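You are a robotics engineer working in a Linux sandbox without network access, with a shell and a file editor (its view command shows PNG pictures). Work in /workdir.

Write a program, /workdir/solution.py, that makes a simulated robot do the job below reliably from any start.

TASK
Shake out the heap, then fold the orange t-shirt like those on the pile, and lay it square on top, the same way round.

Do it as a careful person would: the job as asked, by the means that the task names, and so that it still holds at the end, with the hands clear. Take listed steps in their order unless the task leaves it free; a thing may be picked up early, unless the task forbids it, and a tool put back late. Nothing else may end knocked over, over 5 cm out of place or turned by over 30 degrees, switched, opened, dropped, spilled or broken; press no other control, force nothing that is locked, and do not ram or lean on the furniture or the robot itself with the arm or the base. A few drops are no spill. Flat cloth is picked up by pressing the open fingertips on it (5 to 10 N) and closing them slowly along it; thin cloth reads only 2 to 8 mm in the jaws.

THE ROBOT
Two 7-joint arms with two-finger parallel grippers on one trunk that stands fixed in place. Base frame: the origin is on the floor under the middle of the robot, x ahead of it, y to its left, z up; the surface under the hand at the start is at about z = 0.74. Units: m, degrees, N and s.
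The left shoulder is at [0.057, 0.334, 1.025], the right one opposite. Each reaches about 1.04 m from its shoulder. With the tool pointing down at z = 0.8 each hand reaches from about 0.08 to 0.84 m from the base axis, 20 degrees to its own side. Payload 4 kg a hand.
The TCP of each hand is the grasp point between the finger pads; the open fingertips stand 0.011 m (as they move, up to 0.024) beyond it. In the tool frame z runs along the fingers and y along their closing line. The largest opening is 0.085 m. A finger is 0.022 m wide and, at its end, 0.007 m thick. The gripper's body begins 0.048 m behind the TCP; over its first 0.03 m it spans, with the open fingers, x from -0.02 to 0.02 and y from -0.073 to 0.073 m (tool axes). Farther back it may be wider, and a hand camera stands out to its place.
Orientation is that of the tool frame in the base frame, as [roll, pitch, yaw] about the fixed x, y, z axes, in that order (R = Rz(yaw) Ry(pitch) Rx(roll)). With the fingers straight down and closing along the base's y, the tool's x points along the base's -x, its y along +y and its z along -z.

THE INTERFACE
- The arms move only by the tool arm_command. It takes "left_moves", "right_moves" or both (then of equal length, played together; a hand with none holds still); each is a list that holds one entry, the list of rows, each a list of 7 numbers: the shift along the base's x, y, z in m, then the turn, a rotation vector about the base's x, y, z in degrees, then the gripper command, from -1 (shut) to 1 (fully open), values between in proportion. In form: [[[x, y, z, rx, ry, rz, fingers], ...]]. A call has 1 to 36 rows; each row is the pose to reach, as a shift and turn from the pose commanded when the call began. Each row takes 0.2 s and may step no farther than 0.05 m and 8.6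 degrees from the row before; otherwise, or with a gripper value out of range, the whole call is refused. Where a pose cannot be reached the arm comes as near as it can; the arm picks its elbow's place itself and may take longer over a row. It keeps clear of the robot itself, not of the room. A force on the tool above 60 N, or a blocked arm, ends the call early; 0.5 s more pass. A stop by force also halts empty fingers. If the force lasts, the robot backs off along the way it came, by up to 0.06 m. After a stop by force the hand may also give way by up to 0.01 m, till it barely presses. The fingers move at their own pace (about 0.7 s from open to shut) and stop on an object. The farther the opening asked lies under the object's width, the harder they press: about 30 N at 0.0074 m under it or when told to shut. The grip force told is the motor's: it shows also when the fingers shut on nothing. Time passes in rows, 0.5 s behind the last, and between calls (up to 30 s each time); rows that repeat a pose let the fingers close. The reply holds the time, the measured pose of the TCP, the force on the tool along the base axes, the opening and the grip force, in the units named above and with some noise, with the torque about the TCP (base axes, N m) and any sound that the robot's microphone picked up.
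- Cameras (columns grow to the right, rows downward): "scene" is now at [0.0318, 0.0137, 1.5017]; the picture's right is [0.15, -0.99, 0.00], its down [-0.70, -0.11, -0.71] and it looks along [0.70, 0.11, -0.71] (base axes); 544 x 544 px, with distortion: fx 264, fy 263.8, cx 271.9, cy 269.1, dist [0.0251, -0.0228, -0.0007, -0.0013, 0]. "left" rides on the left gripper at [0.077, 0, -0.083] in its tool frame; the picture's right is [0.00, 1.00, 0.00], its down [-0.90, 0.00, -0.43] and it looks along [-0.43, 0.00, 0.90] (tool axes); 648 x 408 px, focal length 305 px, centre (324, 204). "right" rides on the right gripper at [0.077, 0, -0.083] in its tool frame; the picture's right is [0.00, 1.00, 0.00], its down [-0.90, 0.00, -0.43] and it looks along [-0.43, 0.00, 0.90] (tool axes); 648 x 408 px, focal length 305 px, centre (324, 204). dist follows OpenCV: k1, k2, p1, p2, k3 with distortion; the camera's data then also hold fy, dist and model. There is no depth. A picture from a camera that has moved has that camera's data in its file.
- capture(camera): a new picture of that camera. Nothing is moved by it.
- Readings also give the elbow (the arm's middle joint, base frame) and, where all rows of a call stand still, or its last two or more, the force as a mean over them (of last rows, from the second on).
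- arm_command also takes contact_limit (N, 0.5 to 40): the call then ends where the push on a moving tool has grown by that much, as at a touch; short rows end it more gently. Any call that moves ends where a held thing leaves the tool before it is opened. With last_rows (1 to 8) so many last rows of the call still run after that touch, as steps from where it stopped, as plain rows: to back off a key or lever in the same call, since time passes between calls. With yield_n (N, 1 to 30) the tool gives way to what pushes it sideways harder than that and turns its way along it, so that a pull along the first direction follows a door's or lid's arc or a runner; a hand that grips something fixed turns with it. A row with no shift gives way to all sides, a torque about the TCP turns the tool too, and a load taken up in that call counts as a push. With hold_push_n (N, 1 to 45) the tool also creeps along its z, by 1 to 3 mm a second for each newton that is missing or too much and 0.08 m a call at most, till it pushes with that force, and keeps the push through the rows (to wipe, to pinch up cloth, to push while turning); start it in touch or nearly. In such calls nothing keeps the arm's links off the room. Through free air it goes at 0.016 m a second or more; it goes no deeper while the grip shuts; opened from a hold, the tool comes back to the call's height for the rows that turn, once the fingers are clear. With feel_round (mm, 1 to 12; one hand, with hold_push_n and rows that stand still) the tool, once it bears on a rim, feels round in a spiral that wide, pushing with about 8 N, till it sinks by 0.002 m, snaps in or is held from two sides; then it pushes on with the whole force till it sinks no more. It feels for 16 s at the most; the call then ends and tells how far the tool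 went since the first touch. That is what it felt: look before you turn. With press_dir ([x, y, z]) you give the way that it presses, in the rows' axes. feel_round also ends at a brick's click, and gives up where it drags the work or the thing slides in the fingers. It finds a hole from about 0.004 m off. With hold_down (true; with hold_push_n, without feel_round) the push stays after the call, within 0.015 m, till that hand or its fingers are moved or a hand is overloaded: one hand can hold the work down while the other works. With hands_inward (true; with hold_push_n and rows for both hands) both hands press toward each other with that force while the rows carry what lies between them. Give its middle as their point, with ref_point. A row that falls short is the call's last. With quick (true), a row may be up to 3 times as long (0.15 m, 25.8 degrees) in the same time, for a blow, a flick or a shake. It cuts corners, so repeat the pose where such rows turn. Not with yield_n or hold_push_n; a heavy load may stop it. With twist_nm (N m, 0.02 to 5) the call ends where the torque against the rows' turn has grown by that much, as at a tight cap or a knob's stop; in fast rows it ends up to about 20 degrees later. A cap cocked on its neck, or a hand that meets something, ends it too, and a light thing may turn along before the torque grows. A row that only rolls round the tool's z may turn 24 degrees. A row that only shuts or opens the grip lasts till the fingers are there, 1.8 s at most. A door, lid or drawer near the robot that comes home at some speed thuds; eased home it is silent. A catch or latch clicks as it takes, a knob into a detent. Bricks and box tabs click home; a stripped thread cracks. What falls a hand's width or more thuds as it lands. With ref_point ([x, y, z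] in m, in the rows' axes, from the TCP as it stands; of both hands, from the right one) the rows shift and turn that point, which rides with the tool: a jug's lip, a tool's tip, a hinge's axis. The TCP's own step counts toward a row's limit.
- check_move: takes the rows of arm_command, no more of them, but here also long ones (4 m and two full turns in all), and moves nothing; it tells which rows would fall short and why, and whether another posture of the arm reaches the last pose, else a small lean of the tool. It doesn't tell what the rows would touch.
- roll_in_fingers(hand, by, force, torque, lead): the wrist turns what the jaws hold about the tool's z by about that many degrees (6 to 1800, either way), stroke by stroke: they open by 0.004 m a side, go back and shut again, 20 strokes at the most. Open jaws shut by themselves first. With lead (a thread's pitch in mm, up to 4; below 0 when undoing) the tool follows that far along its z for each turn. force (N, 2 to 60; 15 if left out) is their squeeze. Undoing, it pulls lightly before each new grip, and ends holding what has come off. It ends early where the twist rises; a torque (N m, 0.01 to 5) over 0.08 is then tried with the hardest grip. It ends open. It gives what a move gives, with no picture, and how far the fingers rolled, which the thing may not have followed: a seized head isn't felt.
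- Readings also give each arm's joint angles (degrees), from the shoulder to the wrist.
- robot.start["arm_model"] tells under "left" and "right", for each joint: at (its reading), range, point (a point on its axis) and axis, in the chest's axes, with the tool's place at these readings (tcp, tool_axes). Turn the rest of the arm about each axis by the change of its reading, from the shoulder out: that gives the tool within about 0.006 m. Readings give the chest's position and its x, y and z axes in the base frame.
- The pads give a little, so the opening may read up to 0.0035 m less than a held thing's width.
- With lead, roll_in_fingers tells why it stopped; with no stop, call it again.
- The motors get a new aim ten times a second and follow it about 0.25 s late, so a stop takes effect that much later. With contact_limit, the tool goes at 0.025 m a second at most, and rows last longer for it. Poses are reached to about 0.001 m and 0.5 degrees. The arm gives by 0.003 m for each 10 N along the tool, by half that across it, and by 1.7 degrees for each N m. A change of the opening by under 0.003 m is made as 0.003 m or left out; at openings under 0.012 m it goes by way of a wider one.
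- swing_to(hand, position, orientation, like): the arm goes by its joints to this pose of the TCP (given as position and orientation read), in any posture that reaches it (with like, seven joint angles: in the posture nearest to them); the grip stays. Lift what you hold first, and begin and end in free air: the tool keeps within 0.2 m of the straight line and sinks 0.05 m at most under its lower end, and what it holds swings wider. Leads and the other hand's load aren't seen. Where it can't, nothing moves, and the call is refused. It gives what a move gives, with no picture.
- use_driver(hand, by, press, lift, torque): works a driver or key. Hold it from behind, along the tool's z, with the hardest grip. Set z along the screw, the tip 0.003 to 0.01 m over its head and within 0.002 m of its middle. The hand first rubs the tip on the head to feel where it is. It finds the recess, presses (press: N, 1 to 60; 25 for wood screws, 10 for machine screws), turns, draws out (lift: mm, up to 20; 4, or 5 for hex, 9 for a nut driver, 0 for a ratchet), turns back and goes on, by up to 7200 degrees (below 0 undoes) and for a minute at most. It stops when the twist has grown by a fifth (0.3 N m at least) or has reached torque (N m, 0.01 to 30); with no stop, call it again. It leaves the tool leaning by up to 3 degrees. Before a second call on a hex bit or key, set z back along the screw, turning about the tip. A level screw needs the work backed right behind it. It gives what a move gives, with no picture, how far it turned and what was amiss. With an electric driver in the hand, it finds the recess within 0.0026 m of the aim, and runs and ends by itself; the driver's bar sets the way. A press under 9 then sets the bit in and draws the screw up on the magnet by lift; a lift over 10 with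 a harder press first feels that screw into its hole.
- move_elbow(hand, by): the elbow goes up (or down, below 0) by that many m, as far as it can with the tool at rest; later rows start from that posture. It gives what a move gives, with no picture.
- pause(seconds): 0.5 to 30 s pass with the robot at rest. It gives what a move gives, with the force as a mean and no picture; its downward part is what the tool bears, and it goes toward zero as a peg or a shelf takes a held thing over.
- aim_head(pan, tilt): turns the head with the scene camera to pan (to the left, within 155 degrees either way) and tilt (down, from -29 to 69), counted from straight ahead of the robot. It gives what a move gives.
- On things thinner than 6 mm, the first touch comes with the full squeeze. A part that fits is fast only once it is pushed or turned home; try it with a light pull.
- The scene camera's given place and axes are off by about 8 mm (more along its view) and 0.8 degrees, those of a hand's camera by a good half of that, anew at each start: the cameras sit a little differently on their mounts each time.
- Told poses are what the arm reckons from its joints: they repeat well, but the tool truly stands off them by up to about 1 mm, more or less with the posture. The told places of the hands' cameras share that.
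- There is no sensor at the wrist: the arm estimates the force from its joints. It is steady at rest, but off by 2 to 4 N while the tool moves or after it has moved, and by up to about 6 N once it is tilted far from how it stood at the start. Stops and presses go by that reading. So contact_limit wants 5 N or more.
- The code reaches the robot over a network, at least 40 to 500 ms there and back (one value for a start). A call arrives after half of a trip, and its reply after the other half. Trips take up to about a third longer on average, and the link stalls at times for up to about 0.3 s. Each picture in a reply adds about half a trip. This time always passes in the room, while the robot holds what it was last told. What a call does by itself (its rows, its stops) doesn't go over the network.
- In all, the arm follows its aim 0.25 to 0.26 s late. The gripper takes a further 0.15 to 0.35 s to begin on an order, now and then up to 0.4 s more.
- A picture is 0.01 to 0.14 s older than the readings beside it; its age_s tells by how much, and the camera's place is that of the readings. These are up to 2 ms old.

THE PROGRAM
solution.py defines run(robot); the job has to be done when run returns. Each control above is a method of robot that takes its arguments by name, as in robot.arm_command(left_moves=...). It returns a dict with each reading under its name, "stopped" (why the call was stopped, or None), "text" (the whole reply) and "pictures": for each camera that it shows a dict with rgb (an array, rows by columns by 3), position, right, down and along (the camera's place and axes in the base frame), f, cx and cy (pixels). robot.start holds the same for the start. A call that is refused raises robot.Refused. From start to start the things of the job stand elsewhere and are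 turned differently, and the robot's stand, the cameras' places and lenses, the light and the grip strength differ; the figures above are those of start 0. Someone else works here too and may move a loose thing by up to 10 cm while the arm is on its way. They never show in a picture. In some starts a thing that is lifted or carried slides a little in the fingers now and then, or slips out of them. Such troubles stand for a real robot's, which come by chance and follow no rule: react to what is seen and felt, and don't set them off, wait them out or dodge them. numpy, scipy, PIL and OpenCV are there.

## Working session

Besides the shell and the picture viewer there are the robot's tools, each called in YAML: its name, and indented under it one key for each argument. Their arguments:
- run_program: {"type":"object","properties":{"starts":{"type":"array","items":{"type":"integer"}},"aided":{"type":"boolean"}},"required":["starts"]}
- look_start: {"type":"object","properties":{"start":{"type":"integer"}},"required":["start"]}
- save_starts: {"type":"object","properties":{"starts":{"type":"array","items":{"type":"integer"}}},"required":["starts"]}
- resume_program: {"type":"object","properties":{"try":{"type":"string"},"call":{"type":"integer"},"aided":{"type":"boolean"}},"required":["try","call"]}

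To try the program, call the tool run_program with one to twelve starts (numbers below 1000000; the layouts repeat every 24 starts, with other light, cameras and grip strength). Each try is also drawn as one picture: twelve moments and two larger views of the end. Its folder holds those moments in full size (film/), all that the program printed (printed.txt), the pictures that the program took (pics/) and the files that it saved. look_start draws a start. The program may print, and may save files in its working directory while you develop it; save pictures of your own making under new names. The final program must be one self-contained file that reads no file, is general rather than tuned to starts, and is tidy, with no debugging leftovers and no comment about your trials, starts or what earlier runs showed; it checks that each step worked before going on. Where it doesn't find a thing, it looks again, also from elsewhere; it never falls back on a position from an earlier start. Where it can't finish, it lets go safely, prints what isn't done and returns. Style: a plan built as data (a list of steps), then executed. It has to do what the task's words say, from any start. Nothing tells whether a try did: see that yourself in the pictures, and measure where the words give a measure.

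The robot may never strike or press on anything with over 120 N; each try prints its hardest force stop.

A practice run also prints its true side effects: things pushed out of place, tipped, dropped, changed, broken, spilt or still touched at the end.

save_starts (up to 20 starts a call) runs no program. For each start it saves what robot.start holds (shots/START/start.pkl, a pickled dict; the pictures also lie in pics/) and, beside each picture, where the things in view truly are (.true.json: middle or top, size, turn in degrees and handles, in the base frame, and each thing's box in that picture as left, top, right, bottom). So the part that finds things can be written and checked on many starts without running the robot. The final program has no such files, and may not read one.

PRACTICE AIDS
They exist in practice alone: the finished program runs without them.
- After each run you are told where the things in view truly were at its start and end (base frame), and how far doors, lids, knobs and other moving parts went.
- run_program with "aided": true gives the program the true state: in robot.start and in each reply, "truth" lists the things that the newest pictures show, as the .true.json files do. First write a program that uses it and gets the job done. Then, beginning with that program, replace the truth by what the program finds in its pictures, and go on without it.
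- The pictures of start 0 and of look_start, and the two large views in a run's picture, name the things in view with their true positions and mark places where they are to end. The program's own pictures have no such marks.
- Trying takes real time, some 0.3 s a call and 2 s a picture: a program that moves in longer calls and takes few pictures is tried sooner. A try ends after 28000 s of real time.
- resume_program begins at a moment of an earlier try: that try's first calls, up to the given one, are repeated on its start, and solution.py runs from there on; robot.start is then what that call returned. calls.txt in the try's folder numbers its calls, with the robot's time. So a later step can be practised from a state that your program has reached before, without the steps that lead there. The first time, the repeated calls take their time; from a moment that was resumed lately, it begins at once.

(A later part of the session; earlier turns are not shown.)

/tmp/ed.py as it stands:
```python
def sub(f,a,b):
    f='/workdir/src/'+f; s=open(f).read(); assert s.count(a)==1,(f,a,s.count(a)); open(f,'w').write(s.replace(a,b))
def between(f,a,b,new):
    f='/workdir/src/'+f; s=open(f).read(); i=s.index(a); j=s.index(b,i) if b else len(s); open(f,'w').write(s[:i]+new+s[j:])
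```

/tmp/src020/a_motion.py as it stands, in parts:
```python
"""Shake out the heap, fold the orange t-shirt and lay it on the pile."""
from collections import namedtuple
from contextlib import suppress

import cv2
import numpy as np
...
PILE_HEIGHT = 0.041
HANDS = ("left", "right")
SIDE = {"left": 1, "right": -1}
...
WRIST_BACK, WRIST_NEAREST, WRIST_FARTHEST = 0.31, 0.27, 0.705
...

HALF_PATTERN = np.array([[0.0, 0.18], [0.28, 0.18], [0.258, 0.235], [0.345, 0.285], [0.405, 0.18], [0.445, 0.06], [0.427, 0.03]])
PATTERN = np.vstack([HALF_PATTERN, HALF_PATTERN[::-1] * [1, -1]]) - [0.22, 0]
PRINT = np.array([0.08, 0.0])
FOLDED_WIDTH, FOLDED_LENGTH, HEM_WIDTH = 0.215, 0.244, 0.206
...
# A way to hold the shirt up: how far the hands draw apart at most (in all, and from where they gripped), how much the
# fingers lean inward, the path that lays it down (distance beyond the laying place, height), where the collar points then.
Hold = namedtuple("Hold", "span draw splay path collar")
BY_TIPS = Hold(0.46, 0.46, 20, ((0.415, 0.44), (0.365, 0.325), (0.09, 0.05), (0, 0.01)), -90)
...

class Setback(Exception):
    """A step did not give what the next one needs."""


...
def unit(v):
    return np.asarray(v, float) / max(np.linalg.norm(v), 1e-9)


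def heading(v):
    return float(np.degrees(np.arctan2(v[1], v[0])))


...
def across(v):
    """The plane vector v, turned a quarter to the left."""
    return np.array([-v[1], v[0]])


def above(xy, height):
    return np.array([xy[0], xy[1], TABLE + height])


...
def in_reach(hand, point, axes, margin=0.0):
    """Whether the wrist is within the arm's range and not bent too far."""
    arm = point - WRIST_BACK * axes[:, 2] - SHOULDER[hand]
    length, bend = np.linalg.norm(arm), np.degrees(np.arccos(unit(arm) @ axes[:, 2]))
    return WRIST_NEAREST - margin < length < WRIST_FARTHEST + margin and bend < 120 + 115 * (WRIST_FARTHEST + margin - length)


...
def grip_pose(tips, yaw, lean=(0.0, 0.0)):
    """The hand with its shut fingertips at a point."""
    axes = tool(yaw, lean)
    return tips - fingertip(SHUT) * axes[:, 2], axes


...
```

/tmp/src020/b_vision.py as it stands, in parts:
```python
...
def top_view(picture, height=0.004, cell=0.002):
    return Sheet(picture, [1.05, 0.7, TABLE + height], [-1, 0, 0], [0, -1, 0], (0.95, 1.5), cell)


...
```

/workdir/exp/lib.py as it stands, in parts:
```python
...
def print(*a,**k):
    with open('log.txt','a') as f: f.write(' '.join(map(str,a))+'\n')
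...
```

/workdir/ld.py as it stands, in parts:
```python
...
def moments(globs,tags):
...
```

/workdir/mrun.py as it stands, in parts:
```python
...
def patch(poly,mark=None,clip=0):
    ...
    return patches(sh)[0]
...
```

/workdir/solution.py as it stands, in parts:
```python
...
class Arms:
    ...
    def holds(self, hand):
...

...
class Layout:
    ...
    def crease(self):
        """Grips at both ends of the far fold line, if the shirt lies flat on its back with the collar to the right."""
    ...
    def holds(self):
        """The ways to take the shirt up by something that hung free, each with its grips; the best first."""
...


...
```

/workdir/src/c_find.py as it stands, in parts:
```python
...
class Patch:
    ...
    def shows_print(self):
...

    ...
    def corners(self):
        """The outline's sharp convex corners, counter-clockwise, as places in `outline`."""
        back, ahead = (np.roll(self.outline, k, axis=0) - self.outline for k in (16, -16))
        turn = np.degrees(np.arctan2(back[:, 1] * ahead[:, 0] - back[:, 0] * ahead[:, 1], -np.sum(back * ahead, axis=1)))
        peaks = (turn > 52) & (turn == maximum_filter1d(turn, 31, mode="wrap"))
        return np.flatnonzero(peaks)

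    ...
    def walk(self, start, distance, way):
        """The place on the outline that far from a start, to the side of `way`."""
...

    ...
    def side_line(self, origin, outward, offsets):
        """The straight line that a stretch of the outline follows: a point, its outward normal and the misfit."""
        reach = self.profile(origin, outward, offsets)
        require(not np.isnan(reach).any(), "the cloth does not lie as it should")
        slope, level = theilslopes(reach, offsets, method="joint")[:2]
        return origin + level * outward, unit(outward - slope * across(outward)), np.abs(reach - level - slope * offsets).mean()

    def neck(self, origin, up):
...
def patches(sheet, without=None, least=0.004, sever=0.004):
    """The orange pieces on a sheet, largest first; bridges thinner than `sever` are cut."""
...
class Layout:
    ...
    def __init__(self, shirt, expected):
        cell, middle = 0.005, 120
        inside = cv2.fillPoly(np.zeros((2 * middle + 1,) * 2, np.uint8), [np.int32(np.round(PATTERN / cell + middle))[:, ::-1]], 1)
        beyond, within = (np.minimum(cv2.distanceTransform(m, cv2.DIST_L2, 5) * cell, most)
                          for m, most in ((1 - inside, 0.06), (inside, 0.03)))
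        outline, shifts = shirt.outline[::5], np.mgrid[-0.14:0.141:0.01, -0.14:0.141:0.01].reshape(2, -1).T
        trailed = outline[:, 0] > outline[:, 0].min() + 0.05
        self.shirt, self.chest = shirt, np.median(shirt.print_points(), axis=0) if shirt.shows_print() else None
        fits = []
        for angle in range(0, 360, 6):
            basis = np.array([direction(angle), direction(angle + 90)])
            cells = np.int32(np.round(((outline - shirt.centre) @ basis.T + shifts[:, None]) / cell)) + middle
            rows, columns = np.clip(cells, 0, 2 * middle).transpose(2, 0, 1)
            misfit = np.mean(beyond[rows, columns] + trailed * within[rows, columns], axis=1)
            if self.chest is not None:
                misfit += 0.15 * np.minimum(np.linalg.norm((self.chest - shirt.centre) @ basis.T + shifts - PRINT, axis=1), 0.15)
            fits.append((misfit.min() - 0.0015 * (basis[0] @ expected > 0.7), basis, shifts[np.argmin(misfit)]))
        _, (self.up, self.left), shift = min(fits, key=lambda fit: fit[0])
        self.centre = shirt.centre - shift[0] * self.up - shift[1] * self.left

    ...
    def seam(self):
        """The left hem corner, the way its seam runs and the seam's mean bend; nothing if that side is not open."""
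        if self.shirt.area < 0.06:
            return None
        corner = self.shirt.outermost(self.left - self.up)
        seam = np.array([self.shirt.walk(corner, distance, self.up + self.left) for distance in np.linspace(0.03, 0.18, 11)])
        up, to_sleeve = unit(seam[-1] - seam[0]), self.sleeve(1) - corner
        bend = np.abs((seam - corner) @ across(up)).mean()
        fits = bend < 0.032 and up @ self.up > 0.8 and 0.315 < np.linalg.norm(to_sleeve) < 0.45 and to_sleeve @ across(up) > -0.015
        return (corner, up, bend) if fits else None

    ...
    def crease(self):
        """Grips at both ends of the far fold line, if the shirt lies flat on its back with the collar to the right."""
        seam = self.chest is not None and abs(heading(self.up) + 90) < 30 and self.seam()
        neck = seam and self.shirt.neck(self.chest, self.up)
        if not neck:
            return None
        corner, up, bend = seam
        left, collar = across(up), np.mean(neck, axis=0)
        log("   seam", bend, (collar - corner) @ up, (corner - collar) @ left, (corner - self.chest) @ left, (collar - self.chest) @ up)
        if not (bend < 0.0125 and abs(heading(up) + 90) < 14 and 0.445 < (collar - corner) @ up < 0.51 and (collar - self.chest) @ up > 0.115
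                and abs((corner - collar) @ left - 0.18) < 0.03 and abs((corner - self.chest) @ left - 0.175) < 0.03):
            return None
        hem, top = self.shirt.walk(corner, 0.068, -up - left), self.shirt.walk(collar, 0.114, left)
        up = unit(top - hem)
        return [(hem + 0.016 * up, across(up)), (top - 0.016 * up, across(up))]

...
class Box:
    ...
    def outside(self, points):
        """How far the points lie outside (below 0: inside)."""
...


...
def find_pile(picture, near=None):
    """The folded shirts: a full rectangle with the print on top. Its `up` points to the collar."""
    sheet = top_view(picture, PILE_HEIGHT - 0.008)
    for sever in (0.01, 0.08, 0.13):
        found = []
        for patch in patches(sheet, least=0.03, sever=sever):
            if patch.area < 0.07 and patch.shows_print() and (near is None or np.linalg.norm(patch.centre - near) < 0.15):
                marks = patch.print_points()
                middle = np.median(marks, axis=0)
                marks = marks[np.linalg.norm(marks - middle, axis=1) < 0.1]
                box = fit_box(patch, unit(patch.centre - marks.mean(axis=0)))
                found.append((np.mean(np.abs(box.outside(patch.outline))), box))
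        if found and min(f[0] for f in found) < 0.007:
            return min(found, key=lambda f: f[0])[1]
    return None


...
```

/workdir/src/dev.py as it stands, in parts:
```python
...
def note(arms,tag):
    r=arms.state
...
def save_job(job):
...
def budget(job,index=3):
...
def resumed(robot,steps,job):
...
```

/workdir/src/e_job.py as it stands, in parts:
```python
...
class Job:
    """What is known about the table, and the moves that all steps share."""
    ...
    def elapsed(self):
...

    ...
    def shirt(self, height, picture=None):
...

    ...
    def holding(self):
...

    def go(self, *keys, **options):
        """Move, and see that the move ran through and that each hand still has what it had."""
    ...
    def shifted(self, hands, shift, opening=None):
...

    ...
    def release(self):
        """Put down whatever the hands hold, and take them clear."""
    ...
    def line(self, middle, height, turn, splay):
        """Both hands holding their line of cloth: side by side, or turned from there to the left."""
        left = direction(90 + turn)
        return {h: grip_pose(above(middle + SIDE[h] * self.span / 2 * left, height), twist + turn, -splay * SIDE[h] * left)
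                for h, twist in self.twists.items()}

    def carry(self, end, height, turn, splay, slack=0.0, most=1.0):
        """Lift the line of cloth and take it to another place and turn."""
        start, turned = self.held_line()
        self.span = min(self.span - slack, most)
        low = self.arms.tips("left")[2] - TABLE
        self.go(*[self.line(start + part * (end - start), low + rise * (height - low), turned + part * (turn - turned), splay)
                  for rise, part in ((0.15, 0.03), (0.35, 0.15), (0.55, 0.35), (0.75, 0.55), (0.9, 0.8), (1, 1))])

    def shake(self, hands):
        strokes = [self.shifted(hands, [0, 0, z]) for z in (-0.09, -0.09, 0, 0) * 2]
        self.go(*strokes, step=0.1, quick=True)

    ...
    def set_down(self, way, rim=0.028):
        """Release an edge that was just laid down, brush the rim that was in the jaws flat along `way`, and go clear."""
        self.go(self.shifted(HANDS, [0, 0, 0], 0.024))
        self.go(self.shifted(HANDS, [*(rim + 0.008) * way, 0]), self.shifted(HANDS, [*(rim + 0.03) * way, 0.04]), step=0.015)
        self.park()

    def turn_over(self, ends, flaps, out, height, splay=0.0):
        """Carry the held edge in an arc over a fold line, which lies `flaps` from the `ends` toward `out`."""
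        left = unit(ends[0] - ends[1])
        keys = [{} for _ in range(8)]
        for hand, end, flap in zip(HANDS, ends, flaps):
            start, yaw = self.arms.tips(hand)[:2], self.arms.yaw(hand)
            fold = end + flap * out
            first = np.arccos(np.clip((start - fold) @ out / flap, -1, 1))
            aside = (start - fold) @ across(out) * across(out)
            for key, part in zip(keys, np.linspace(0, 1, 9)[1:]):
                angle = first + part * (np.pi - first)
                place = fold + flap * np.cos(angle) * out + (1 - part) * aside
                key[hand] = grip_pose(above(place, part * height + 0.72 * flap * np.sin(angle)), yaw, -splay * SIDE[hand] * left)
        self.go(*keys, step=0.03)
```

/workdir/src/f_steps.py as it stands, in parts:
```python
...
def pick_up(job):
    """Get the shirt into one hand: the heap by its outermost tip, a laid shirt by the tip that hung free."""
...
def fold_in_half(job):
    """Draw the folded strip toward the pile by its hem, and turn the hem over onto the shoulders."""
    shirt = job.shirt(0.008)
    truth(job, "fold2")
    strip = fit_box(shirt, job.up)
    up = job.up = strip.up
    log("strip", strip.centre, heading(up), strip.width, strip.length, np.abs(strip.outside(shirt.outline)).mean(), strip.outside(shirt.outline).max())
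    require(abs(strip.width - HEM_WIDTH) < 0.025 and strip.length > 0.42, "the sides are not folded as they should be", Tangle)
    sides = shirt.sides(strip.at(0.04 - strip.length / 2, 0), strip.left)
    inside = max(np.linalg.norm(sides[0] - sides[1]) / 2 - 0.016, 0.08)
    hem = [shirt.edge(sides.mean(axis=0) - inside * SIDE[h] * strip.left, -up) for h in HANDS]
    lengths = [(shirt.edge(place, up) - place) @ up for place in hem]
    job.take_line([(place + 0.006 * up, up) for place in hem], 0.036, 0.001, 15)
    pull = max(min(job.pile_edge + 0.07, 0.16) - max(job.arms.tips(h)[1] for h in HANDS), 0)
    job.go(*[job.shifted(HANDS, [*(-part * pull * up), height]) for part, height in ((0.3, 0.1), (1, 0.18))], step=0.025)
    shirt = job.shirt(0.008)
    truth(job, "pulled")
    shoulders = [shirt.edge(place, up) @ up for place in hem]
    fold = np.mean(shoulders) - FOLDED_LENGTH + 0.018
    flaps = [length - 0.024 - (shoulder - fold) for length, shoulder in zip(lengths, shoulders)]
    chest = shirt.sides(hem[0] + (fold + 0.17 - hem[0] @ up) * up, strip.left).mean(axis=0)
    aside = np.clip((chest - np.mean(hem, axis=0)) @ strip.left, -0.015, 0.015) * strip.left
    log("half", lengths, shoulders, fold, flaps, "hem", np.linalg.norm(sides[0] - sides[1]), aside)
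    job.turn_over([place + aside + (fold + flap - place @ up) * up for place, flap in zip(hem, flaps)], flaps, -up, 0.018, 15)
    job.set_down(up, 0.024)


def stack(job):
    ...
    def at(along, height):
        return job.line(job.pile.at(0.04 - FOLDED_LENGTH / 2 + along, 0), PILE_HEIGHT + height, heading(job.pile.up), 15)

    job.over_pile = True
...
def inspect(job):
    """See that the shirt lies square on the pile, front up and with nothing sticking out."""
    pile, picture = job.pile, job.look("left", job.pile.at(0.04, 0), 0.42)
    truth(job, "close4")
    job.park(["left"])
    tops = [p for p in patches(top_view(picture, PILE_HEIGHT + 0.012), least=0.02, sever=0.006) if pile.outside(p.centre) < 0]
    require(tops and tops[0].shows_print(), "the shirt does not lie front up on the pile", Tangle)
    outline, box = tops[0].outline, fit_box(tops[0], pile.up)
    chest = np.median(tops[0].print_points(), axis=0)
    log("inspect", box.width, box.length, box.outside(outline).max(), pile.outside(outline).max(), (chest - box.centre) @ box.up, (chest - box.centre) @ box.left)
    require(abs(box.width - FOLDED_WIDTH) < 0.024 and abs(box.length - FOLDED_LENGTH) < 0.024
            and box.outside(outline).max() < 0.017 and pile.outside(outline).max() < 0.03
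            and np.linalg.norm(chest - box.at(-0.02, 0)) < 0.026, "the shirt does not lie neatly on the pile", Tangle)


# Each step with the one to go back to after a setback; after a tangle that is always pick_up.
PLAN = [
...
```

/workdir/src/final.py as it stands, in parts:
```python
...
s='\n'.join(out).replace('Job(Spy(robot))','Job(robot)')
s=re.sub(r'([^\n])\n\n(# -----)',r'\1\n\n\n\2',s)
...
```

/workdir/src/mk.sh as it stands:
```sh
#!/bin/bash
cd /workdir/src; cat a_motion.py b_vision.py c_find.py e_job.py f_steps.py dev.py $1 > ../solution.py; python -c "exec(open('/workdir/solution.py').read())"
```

```bash
cd /workdir; cat > /tmp/e23.py <<'E'
exec(open('/tmp/ed.py').read())
A,B,C,E_,F='a_motion.py','b_vision.py','c_find.py','e_job.py','f_steps.py'
sub(A,'''"""Shake out the heap, fold the orange t-shirt and lay it on the pile."""''','''"""Shake out the heap, fold the orange t-shirt and lay it on the pile.

The shirt is shaken and laid out, each time by a better edge, until it lies flat on its back. Both sides and then the
hem are folded over its back, and it is turned onto the pile. PLAN, at the end, lists the steps. Units: m, degrees, N, s.
"""'''.replace(" Units: m, degrees, N, s.","\nUnits are m, degrees, N and s; places are given in the base frame."))
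sub(A,'''HALF_PATTERN = np.array([[0.0, 0.18], [0.28, 0.18], [0.258, 0.235], [0.345, 0.285], [0.405, 0.18], [0.445, 0.06], [0.427, 0.03]])
''','''# The outline of a flat t-shirt (toward the collar, to the left) and the middle of its print.
HALF_PATTERN = np.array([[0.0, 0.18], [0.28, 0.18], [0.258, 0.235], [0.345, 0.285], [0.405, 0.18], [0.445, 0.06],
                         [0.427, 0.03]])
''')
sub(A,'''# fingers lean inward, the path that lays it down (distance beyond the laying place, height), where the collar points then.
''','''# fingers lean inward, the path that lays it down (distance beyond the laying place, height), and where the collar
# points then.
''')
sub(A,'''    return WRIST_NEAREST - margin < length < WRIST_FARTHEST + margin and bend < 120 + 115 * (WRIST_FARTHEST + margin - length)
''','''    spare = WRIST_FARTHEST + margin - length
    return length > WRIST_NEAREST - margin and spare > 0 and bend < 120 + 115 * spare
''')
sub(C,'''        turn = np.degrees(np.arctan2(back[:, 1] * ahead[:, 0] - back[:, 0] * ahead[:, 1], -np.sum(back * ahead, axis=1)))
''','''        cross = back[:, 1] * ahead[:, 0] - back[:, 0] * ahead[:, 1]
        turn = np.degrees(np.arctan2(cross, -np.sum(back * ahead, axis=1)))
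''')
sub(C,'''        return origin + level * outward, unit(outward - slope * across(outward)), np.abs(reach - level - slope * offsets).mean()
''','''        misfit = np.abs(reach - level - slope * offsets).mean()
        return origin + level * outward, unit(outward - slope * across(outward)), misfit
''')
sub(C,'''        inside = cv2.fillPoly(np.zeros((2 * middle + 1,) * 2, np.uint8), [np.int32(np.round(PATTERN / cell + middle))[:, ::-1]], 1)
''','''        drawn = np.int32(np.round(PATTERN / cell + middle))[:, ::-1]
        inside = cv2.fillPoly(np.zeros((2 * middle + 1,) * 2, np.uint8), [drawn], 1)
''')
sub(C,'''                misfit += 0.15 * np.minimum(np.linalg.norm((self.chest - shirt.centre) @ basis.T + shifts - PRINT, axis=1), 0.15)
''','''                off = np.linalg.norm((self.chest - shirt.centre) @ basis.T + shifts - PRINT, axis=1)
                misfit += 0.15 * np.minimum(off, 0.15)
''')
sub(C,'''for distance in np.linspace(0.03, 0.18, 11)])''','''for d in np.linspace(0.03, 0.18, 11)])''')
sub(C,'''self.shirt.walk(corner, distance, self.up + self.left)''','''self.shirt.walk(corner, d, self.up + self.left)''')
sub(C,'''        fits = bend < 0.032 and up @ self.up > 0.8 and 0.315 < np.linalg.norm(to_sleeve) < 0.45 and to_sleeve @ across(up) > -0.015
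''','''        fits = (bend < 0.032 and up @ self.up > 0.8
                and 0.315 < np.linalg.norm(to_sleeve) < 0.45 and to_sleeve @ across(up) > -0.015)
''')
between(C,'''        if not (bend < 0.0125 and''','''            return None
        hem, top''','''        straight = bend < 0.0125 and abs(heading(up) + 90) < 14
        full_length = 0.445 < (collar - corner) @ up < 0.51 and (collar - self.chest) @ up > 0.115
        full_width = abs((corner - collar) @ left - 0.18) < 0.03 and abs((corner - self.chest) @ left - 0.175) < 0.03
        if not (straight and full_length and full_width):
''')
sub(C,'''            if patch.area < 0.07 and patch.shows_print() and (near is None or np.linalg.norm(patch.centre - near) < 0.15):
''','''            close = near is None or np.linalg.norm(patch.centre - near) < 0.15
            if close and patch.area < 0.07 and patch.shows_print():
''')
sub(E_,'''        return {h: grip_pose(above(middle + SIDE[h] * self.span / 2 * left, height), twist + turn, -splay * SIDE[h] * left)
                for h, twist in self.twists.items()}
''','''        ends = {h: above(middle + SIDE[h] * self.span / 2 * left, height) for h in HANDS}
        return {h: grip_pose(ends[h], self.twists[h] + turn, -splay * SIDE[h] * left) for h in HANDS}
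''')
between(E_,'''        self.go(*[self.line(start + part * (end - start)''','''    def shake(''','''        keys = []
        for rise, part in ((0.15, 0.03), (0.35, 0.15), (0.55, 0.35), (0.75, 0.55), (0.9, 0.8), (1, 1)):
            middle = start + part * (end - start)
            keys.append(self.line(middle, low + rise * (height - low), turned + part * (turn - turned), splay))
        self.go(*keys)

''')
sub(E_,'''"""Release an edge that was just laid down, brush the rim that was in the jaws flat along `way`, and go clear."""''','''"""Release a laid edge, brush the rim that was in the jaws flat along `way`, and go clear."""''')
sub(E_,'''        self.go(self.shifted(HANDS, [*(rim + 0.008) * way, 0]), self.shifted(HANDS, [*(rim + 0.03) * way, 0.04]), step=0.015)
''','''        self.go(self.shifted(HANDS, [*(rim + 0.008) * way, 0]),
                self.shifted(HANDS, [*(rim + 0.03) * way, 0.04]), step=0.015)
''')
sub(E_,'''                key[hand] = grip_pose(above(place, part * height + 0.72 * flap * np.sin(angle)), yaw, -splay * SIDE[hand] * left)
''','''                rise = part * height + 0.72 * flap * np.sin(angle)
                key[hand] = grip_pose(above(place, rise), yaw, -splay * SIDE[hand] * left)
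''')
sub(F,'''strip.length > 0.42, "the sides are not folded as they should be", Tangle)''','''strip.length > 0.42,
            "the sides are not folded as they should be", Tangle)''')
sub(F,'''    job.go(*[job.shifted(HANDS, [*(-part * pull * up), height]) for part, height in ((0.3, 0.1), (1, 0.18))], step=0.025)
''','''    job.go(job.shifted(HANDS, [*(-0.3 * pull * up), 0.1]), job.shifted(HANDS, [*(-pull * up), 0.18]), step=0.025)
''')
sub(F,'''    job.turn_over([place + aside + (fold + flap - place @ up) * up for place, flap in zip(hem, flaps)], flaps, -up, 0.018, 15)
''','''    ends = [place + aside + (fold + flap - place @ up) * up for place, flap in zip(hem, flaps)]
    job.turn_over(ends, flaps, -up, 0.018, 15)
''')
sub(F,'''        return job.line(job.pile.at(0.04 - FOLDED_LENGTH / 2 + along, 0), PILE_HEIGHT + height, heading(job.pile.up), 15)
''','''        middle = job.pile.at(0.04 - FOLDED_LENGTH / 2 + along, 0)
        return job.line(middle, PILE_HEIGHT + height, heading(job.pile.up), 15)
''')
sub(F,'''    tops = [p for p in patches(top_view(picture, PILE_HEIGHT + 0.012), least=0.02, sever=0.006) if pile.outside(p.centre) < 0]
''','''    sheet = top_view(picture, PILE_HEIGHT + 0.012)
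    tops = [patch for patch in patches(sheet, least=0.02, sever=0.006) if pile.outside(patch.centre) < 0]
''')
between(F,'# Each step with the one','',"""# Each step with the one to go back to after a setback; after a tangle, or the same setback twice, that is pick_up.
PLAN = [
    (survey, survey),
    (pick_up, pick_up),
    (shake_out, pick_up),
    (open_out, open_out),
    (fold_first_side, open_out),
    (fold_second_side, open_out),
    (fold_in_half, fold_in_half),
    (stack, stack),
    (inspect, inspect),
]


def title(step):
    return step.__name__.replace("_", " ")


def run(robot):
    job = Job(Spy(robot))
    steps = [step for step, _ in PLAN]
    index, trouble = 0, None
    index, job = resumed(robot, steps, job)
    for _ in range(MOST_SETBACKS):
        try:
            if trouble and not (isinstance(trouble, Tangle) and len(job.holding()) == 1):
                job.release()
            while index < len(steps):
                note(job.arms, f"== #{job.robot.n} " + steps[index].__name__); budget(job, index)
                steps[index](job)
                save_job(job)
                index += 1
            note(job.arms, f"end #{job.robot.n}")
            print("Done: the shirt lies folded on the pile.")
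            return
        except (Setback, ValueError, robot.Refused) as error:
            note(job.arms, f"SETBACK #{job.robot.n} {error}")
            print(f"Setback at '{title(steps[index])}': {error}.")
            afresh, trouble = isinstance(error, Tangle) or str(error) == str(trouble), error
            if job.elapsed() > (LAST_FRESH_START if steps[index] is inspect else LAST_TRY):
                break
            index = min(index, steps.index(pick_up if afresh else PLAN[index][1]))
    with suppress(Setback, robot.Refused):
        job.release()
    print(f"Not done: {', '.join(title(step) for step in steps[index:])} ({trouble}).")
""")
sub(A,'''

class Setback(Exception):''','''
# When to give up: after so many setbacks, or so many seconds (sooner, if a stacked shirt would have to be folded anew).
MOST_SETBACKS, LAST_TRY, LAST_FRESH_START = 16, 1200, 750


class Setback(Exception):''')
E
python /tmp/e23.py; python src/final.py; sed -n 1,50p solution.py; sed -n '/^def survey/,/^def open_out/p' solution.py
```

```text
1127 lines
"""Shake out the heap, fold the orange t-shirt and lay it on the pile.

The shirt is shaken and laid out, each time by a better edge, until it lies flat on its back. Both sides and then the
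hem are folded over its back, and it is turned onto the pile. PLAN, at the end, lists the steps.
Units are m, degrees, N and s; places are given in the base frame.
"""
from collections import namedtuple
from contextlib import suppress

import cv2
import numpy as np
from scipy.ndimage import maximum_filter1d
from scipy.optimize import least_squares
from scipy.spatial.distance import cdist
from scipy.spatial.transform import Rotation
from scipy.stats import theilslopes

TABLE = 0.74
PILE_HEIGHT = 0.041
HANDS = ("left", "right")
SIDE = {"left": 1, "right": -1}
OTHER = {"left": "right", "right": "left"}
SHOULDER = {h: np.array([0.057, 0.334 * SIDE[h], 1.025]) for h in HANDS}
WRIST_BACK, WRIST_NEAREST, WRIST_FARTHEST = 0.31, 0.27, 0.705
CAMERA_MOUNT = np.array([0.077, 0.0, -0.083])
CLEAR_VIEW = np.array([-0.23, 0.0, 0.973])
WIDE, SHUT = 0.085, 0.0
HOME_JOINTS = np.array([-52, 34, -63, 82, 30, 82, -11])

# The outline of a flat t-shirt (toward the collar, to the left) and the middle of its print.
HALF_PATTERN = np.array([[0.0, 0.18], [0.28, 0.18], [0.258, 0.235], [0.345, 0.285], [0.405, 0.18], [0.445, 0.06],
                         [0.427, 0.03]])
PATTERN = np.vstack([HALF_PATTERN, HALF_PATTERN[::-1] * [1, -1]]) - [0.22, 0]
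PRINT = np.array([0.08, 0.0])
FOLDED_WIDTH, FOLDED_LENGTH, HEM_WIDTH = 0.215, 0.244, 0.206
TOWARD_ROBOT = np.array([-1.0, 0.0])

# A way to hold the shirt up: how far the hands draw apart at most (in all, and from where they gripped), how much the
# fingers lean inward, the path that lays it down (distance beyond the laying place, height), and where the collar
# points then.
Hold = namedtuple("Hold", "span draw splay path collar")
BY_TIPS = Hold(0.46, 0.46, 20, ((0.415, 0.44), (0.365, 0.325), (0.09, 0.05), (0, 0.01)), -90)
BY_TOP = Hold(0.46, 0.04, 20, ((0.51, 0.47), (0.49, 0.41), (0.36, 0.33), (0.08, 0.05), (0, 0.01)), 180)
BY_HEM = Hold(0.33, 0.07, 15, ((0.51, 0.49), (0.49, 0.42), (0.4, 0.35), (0.115, 0.055), (0.025, 0.009)), 0)
BY_SIDE = Hold(0.425, 0.025, 10, ((0.53, 0.48), (0.49, 0.35), (0.3, 0.27), (0.07, 0.055), (0, 0.008)), -90)
BY_CREASE = Hold(0.47, 0.015, 0, ((0.45, 0.42), (0.39, 0.29), (0.25, 0.22), (0.065, 0.05), (0, 0.006)), -90)

# When to give up: after so many setbacks, or so many seconds (sooner, if a stacked shirt would have to be folded anew).
MOST_SETBACKS, LAST_TRY, LAST_FRESH_START = 16, 1200, 750

def survey(job):
    """Find the pile and the table's edge, and learn how the cameras sit."""
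    for hand in HANDS:
        job.arms.unwind(hand)
    for pan, down in ((0, 52), (25, 52), (-25, 52), (0, 38), (0, 65)):
        job.robot.aim_head(pan=pan, tilt=down)
        pile = find_pile(job.picture("scene"))
        if pile is not None:
            break
    require(pile is not None, "the pile is not in view")
    job.robot.aim_head(pan=heading([0.6, pile.centre[1] - 0.35]), tilt=52)
    job.mounts = {}
    pictures = [job.picture("scene")]
    for hand in HANDS:
        side = SIDE[hand]
        target = above([max(pile.centre[0] + 0.05, 0.58), pile.centre[1] - 0.2 + 0.06 * side], 0.02)
        for yaw, lean, distance in ((60 * side, 25, 0.42), (0, 0, 0.36), (0, 30, 0.46), (-70 * side, 30, 0.42)):
            job.go({hand: view_pose(hand, target, distance, yaw, lean)}, hold=1)
            pictures.append(job.picture(hand))
        job.park([hand])
    job.mounts, matches = fit_mounts(pictures)
    picture = job.picture("scene")
    require(matches >= 100 and job.note_pile(picture), "the cameras' pictures do not agree")
    job.others = other_cloth(picture)
    job.front = find_front_edge(picture, job.pile)
    job.near = max(job.front + 0.055, 0.27)
    x, y = job.others.T
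    bound = y[(y < job.middle) & (np.abs(x - job.front - 0.29) < 0.26)].max(initial=-np.inf)
    job.keep_right_of(max(bound + 0.24, job.middle - 0.04))


def take_from_pile(job):
    """Lift a shirt that did not come to lie well on the pile off it again, by its collar."""
    job.park(["right"])
    job.cloth = job.pile.centre
    job.pinch({"left": pinch_pose("left", job.pile.at(0.07, 0), job.pile.left, 0.06, 0, PILE_HEIGHT + 0.007)})
    job.over_pile, job.lays = False, []
    job.go(job.raised(["left"], 0.52))


def pick_up(job):
    """Get the shirt into one hand: the heap by its outermost tip, a laid shirt by the tip that hung free."""
    if job.holding():
        return
    height = 0.006 if job.lays else 0.02
    pieces = job.pieces(height, job.overview())
    if job.over_pile and not (pieces and pieces[0].area > 0.02):
        take_from_pile(job)
        return
    shirt = pieces[0] if pieces else job.search(height)
    tips = shirt.outline[job.is_clear(shirt.outline)]
    require(len(tips), "the shirt lies where it cannot be taken")
    if job.lays:
        layout, tip = Layout(shirt, job.up), tips[np.argmax(tips[:, 0])]
        hand = "left" if (tip - layout.centre) @ layout.up < 0 and tip[1] > job.middle - 0.22 else "right"
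    else:
        offsets = tips - shirt.centre
        tip, hand = tips[np.argmax(np.linalg.norm(offsets, axis=1) + 0.3 * offsets[:, 1])], "left"
    job.park([OTHER[hand]])
    job.take_tip(hand, tip, unit(tip - shirt.centre))
    job.over_pile = False


def shake_out(job):
    """Shake the shirt in one hand, trail it over the table, take its far tip in the other and shake it in both."""
    hand = job.holding()[0]
    side, free = SIDE[hand], OTHER[hand]
    x = max(job.front + 0.26, 0.5)
    start, end = (job.middle - 0.075, job.middle + 0.365) if hand == "left" else (job.middle + 0.15, job.middle - 0.29)
    if job.arms.opening[free] < WIDE:
        job.go(job.shifted([free], [0, 0.03 * SIDE[free], 0.03], WIDE))
        job.park([free])
    job.go(job.raised([hand], 0.2), {hand: grip_pose(above([x, start], 0.6), 30 * side)})
    job.shake([hand])
    job.arms.wait(0.8)
    job.go({hand: grip_pose(above([x, start + 0.72 * (end - start)], 0.28), 50 * side)},
           {hand: grip_pose(above([x, end], 0.24), 50 * side)}, step=0.035)
    tail = job.shirt(0.01)
    offsets = tail.outline - [x, end]
    far = np.argmax(np.linalg.norm(offsets, axis=1) * (side * offsets[:, 1] < 0))
    require(-side * offsets[far, 1] > 0.19, "the shirt has not fallen open")
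    job.take_tip(free, tail.outline[far], unit(offsets[far]))
    job.held_line()
    job.span, job.twists[hand] = min(job.span - 0.02, 0.44), 25 * side
    job.go(job.raised(HANDS, 0.12), job.line(job.lane(job.near + 0.26), 0.6, 0, BY_TIPS.splay))
    job.lay(BY_TIPS if job.lays else BY_TIPS._replace(collar=90), BY_TIPS.span)


def open_out(job):
```

```bash
cd /workdir; cat > /tmp/e24.py <<'E'
exec(open('/tmp/ed.py').read())
sub('f_steps.py','''    x, y = job.others.T
''','''    # Keep the lane close to the other cloth on the right: that leaves room to whatever stands behind the pile.
    x, y = job.others.T
''')
E
python /tmp/e24.py; python src/final.py
cat > /tmp/r1.py <<'E'
exec(open('/workdir/ld.py').read())
old={}; 
for f in 'a_motion b_vision c_find'.split(): exec(open(f'/tmp/src020/{f}.py').read(),old)
old['log']=lambda *a:None
new={}; exec(open('/workdir/solution.py').read(),new)
n=0
for name,J,p,T in moments('020_*start2*,020_*start4[024]','laid'):
    res=[]
    for ns in(old,new):
        b=J['pile']; pile=ns['Box'](b['centre'],b['up'],b['width'],b['length'])
        s=[q for q in ns['patches'](ns['top_view'](p,0.005),without=pile,least=0.002) if abs(q.centre[1]-J['middle'])<0.5][0]
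        L=ns['Layout'](s,np.array([0,-1.]))
        c=L.crease(); res.append((None if c is None else np.round(c[0][0],2).tolist(),[(h.collar,np.round(g[0][0],4).tolist(),np.round(g[1][1],4).tolist()) for h,g in L.holds()]))
    n+=1
    if res[0]!=res[1]: print(name,res)
print(n)
E
python /tmp/r1.py; cat /tmp/f2.py; python /tmp/f1.py '020_*' | head -30; grep -A1 close4 runs/020_start26/log.txt; head -20 runs/020_start26/calls.txt | cut -c1-200
```

```text
1128 lines
64
import sys; sys.path.insert(0,'/workdir')
from ld import *
for n,J,p,T in moments(sys.argv[1],'close4'):
    b=J['pile']; pile=Box(b['centre'],b['up'],b['width'],b['length'])
    x=[x for x in patches(top_view(p,PILE_HEIGHT+0.012),least=0.02,sever=0.006) if pile.outside(x.centre)<0][0]
    nk=np.array(T['neck'][:2]); w=[]
    for a in (0.07,0,-0.08):
        s=x.sides(pile.at(a,0),pile.left); w.append(np.round((s-pile.centre)@pile.left,3))
    col=re.findall(r'collar ([\d.]+)',open(glob.glob('/workdir/runs/'+n[:3]+'_start'+n[4:].split('#')[0])[0]+'/log.txt').read())
    print(n,'collar meas',col[-1],'neck',np.round([(nk-pile.centre)@pile.up,(nk-pile.centre)@pile.left],3),'sides',*w,'neck off',round((nk-pile.centre)@pile.left-w[0].mean(),3),'len',np.round([(x.edge(pile.at(0,l),k*pile.up)-pile.centre)@pile.up for l in (0.08,-0.08) for k in (1,-1)],3))
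020.26#128 d[ 0.002 -0.004] t-1.1 0.219x0.242 own out0.013 mean0.0044 fill0.993 pile out0.020 print[-0.02   0.007]
020.28#208 d[-0.007  0.001] t0.8 0.213x0.242 own out0.007 mean0.0031 fill1.002 pile out0.018 print[-0.032  0.006]
020.32#126 d[-0.002 -0.006] t-1.3 0.212x0.244 own out0.010 mean0.0029 fill1.003 pile out0.018 print[-0.022  0.005]
020.37#164 d[-0.001  0.003] t0.4 0.217x0.248 own out0.012 mean0.0038 fill0.994 pile out0.021 print[-0.02  -0.008]
020.38#164 d[0.002 0.   ] t-1.7 0.208x0.245 own out0.008 mean0.0024 fill1.001 pile out0.019 print[-0.025  0.005]
020.42#176 d[ 0.001 -0.008] t-3.4 0.209x0.248 own out0.011 mean0.0027 fill1.007 pile out0.025 print[-0.016  0.012]
020.44#213 d[-0.001 -0.003] t-0.6 0.218x0.241 own out0.013 mean0.0031 fill1.014 pile out0.018 print[-0.013  0.002]
020.45#164 d[-0.003 -0.002] t-2.6 0.208x0.238 own out0.010 mean0.0032 fill1.010 pile out0.015 print[-0.029  0.002]
020.46#126 d[-0.001 -0.001] t-0.5 0.215x0.241 own out0.010 mean0.0028 fill1.000 pile out0.016 print[-0.025 -0.006]
[ 3069s clk 319.1] #128 pic30 close4 l:[0.446, 0.224, 1.063] F[1.2, 0.6, 1.2] g0.0853 r:[0.5, -0.536, 1.03] F[0.3, 0.6, 1.4] g0.0853 
    T {'corners': [[0.327, 0.161, 0.797], [0.541, 0.098, 0.784], [0.564, 0.33, 0.783], [0.375, 0.358, 0.802]], 'top_z': 0.817, 'own_corners': [[0.565, 0.264, 0.789], [0.531, 0.13, 0.785], [0.506, 0.241, 0.787], [0.493, 0.203, 0.798]], 'lies_open': 0.3, 'neck': [0.576, 0.197, 0.783]}
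1 8.4 s swing_to
2 16.5 s swing_to
3 17.7 s aim_head
4 17.8 s capture
5 19.3 s aim_head
6 19.4 s capture
7 22.7 s arm_command
8 22.9 s capture
9 25.7 s arm_command
10 25.8 s capture
11 27.8 s arm_command
12 27.9 s capture
13 31.5 s arm_command
14 31.7 s capture
15 34.6 s arm_command
16 37.2 s swing_to
17 40.7 s arm_command
18 40.9 s capture
19 43.6 s arm_command
20 43.8 s capture
```

```bash
cd /workdir; cp solution.py /tmp/final021.py; cp -r src /tmp/src021; grep -nE "log\(|note\(|snap|truth|pickle|open\(" solution.py
```

```text
643:    light = np.log(cv2.blur(sheet.rgb.astype(np.float32), (9, 1)) + 10)
```

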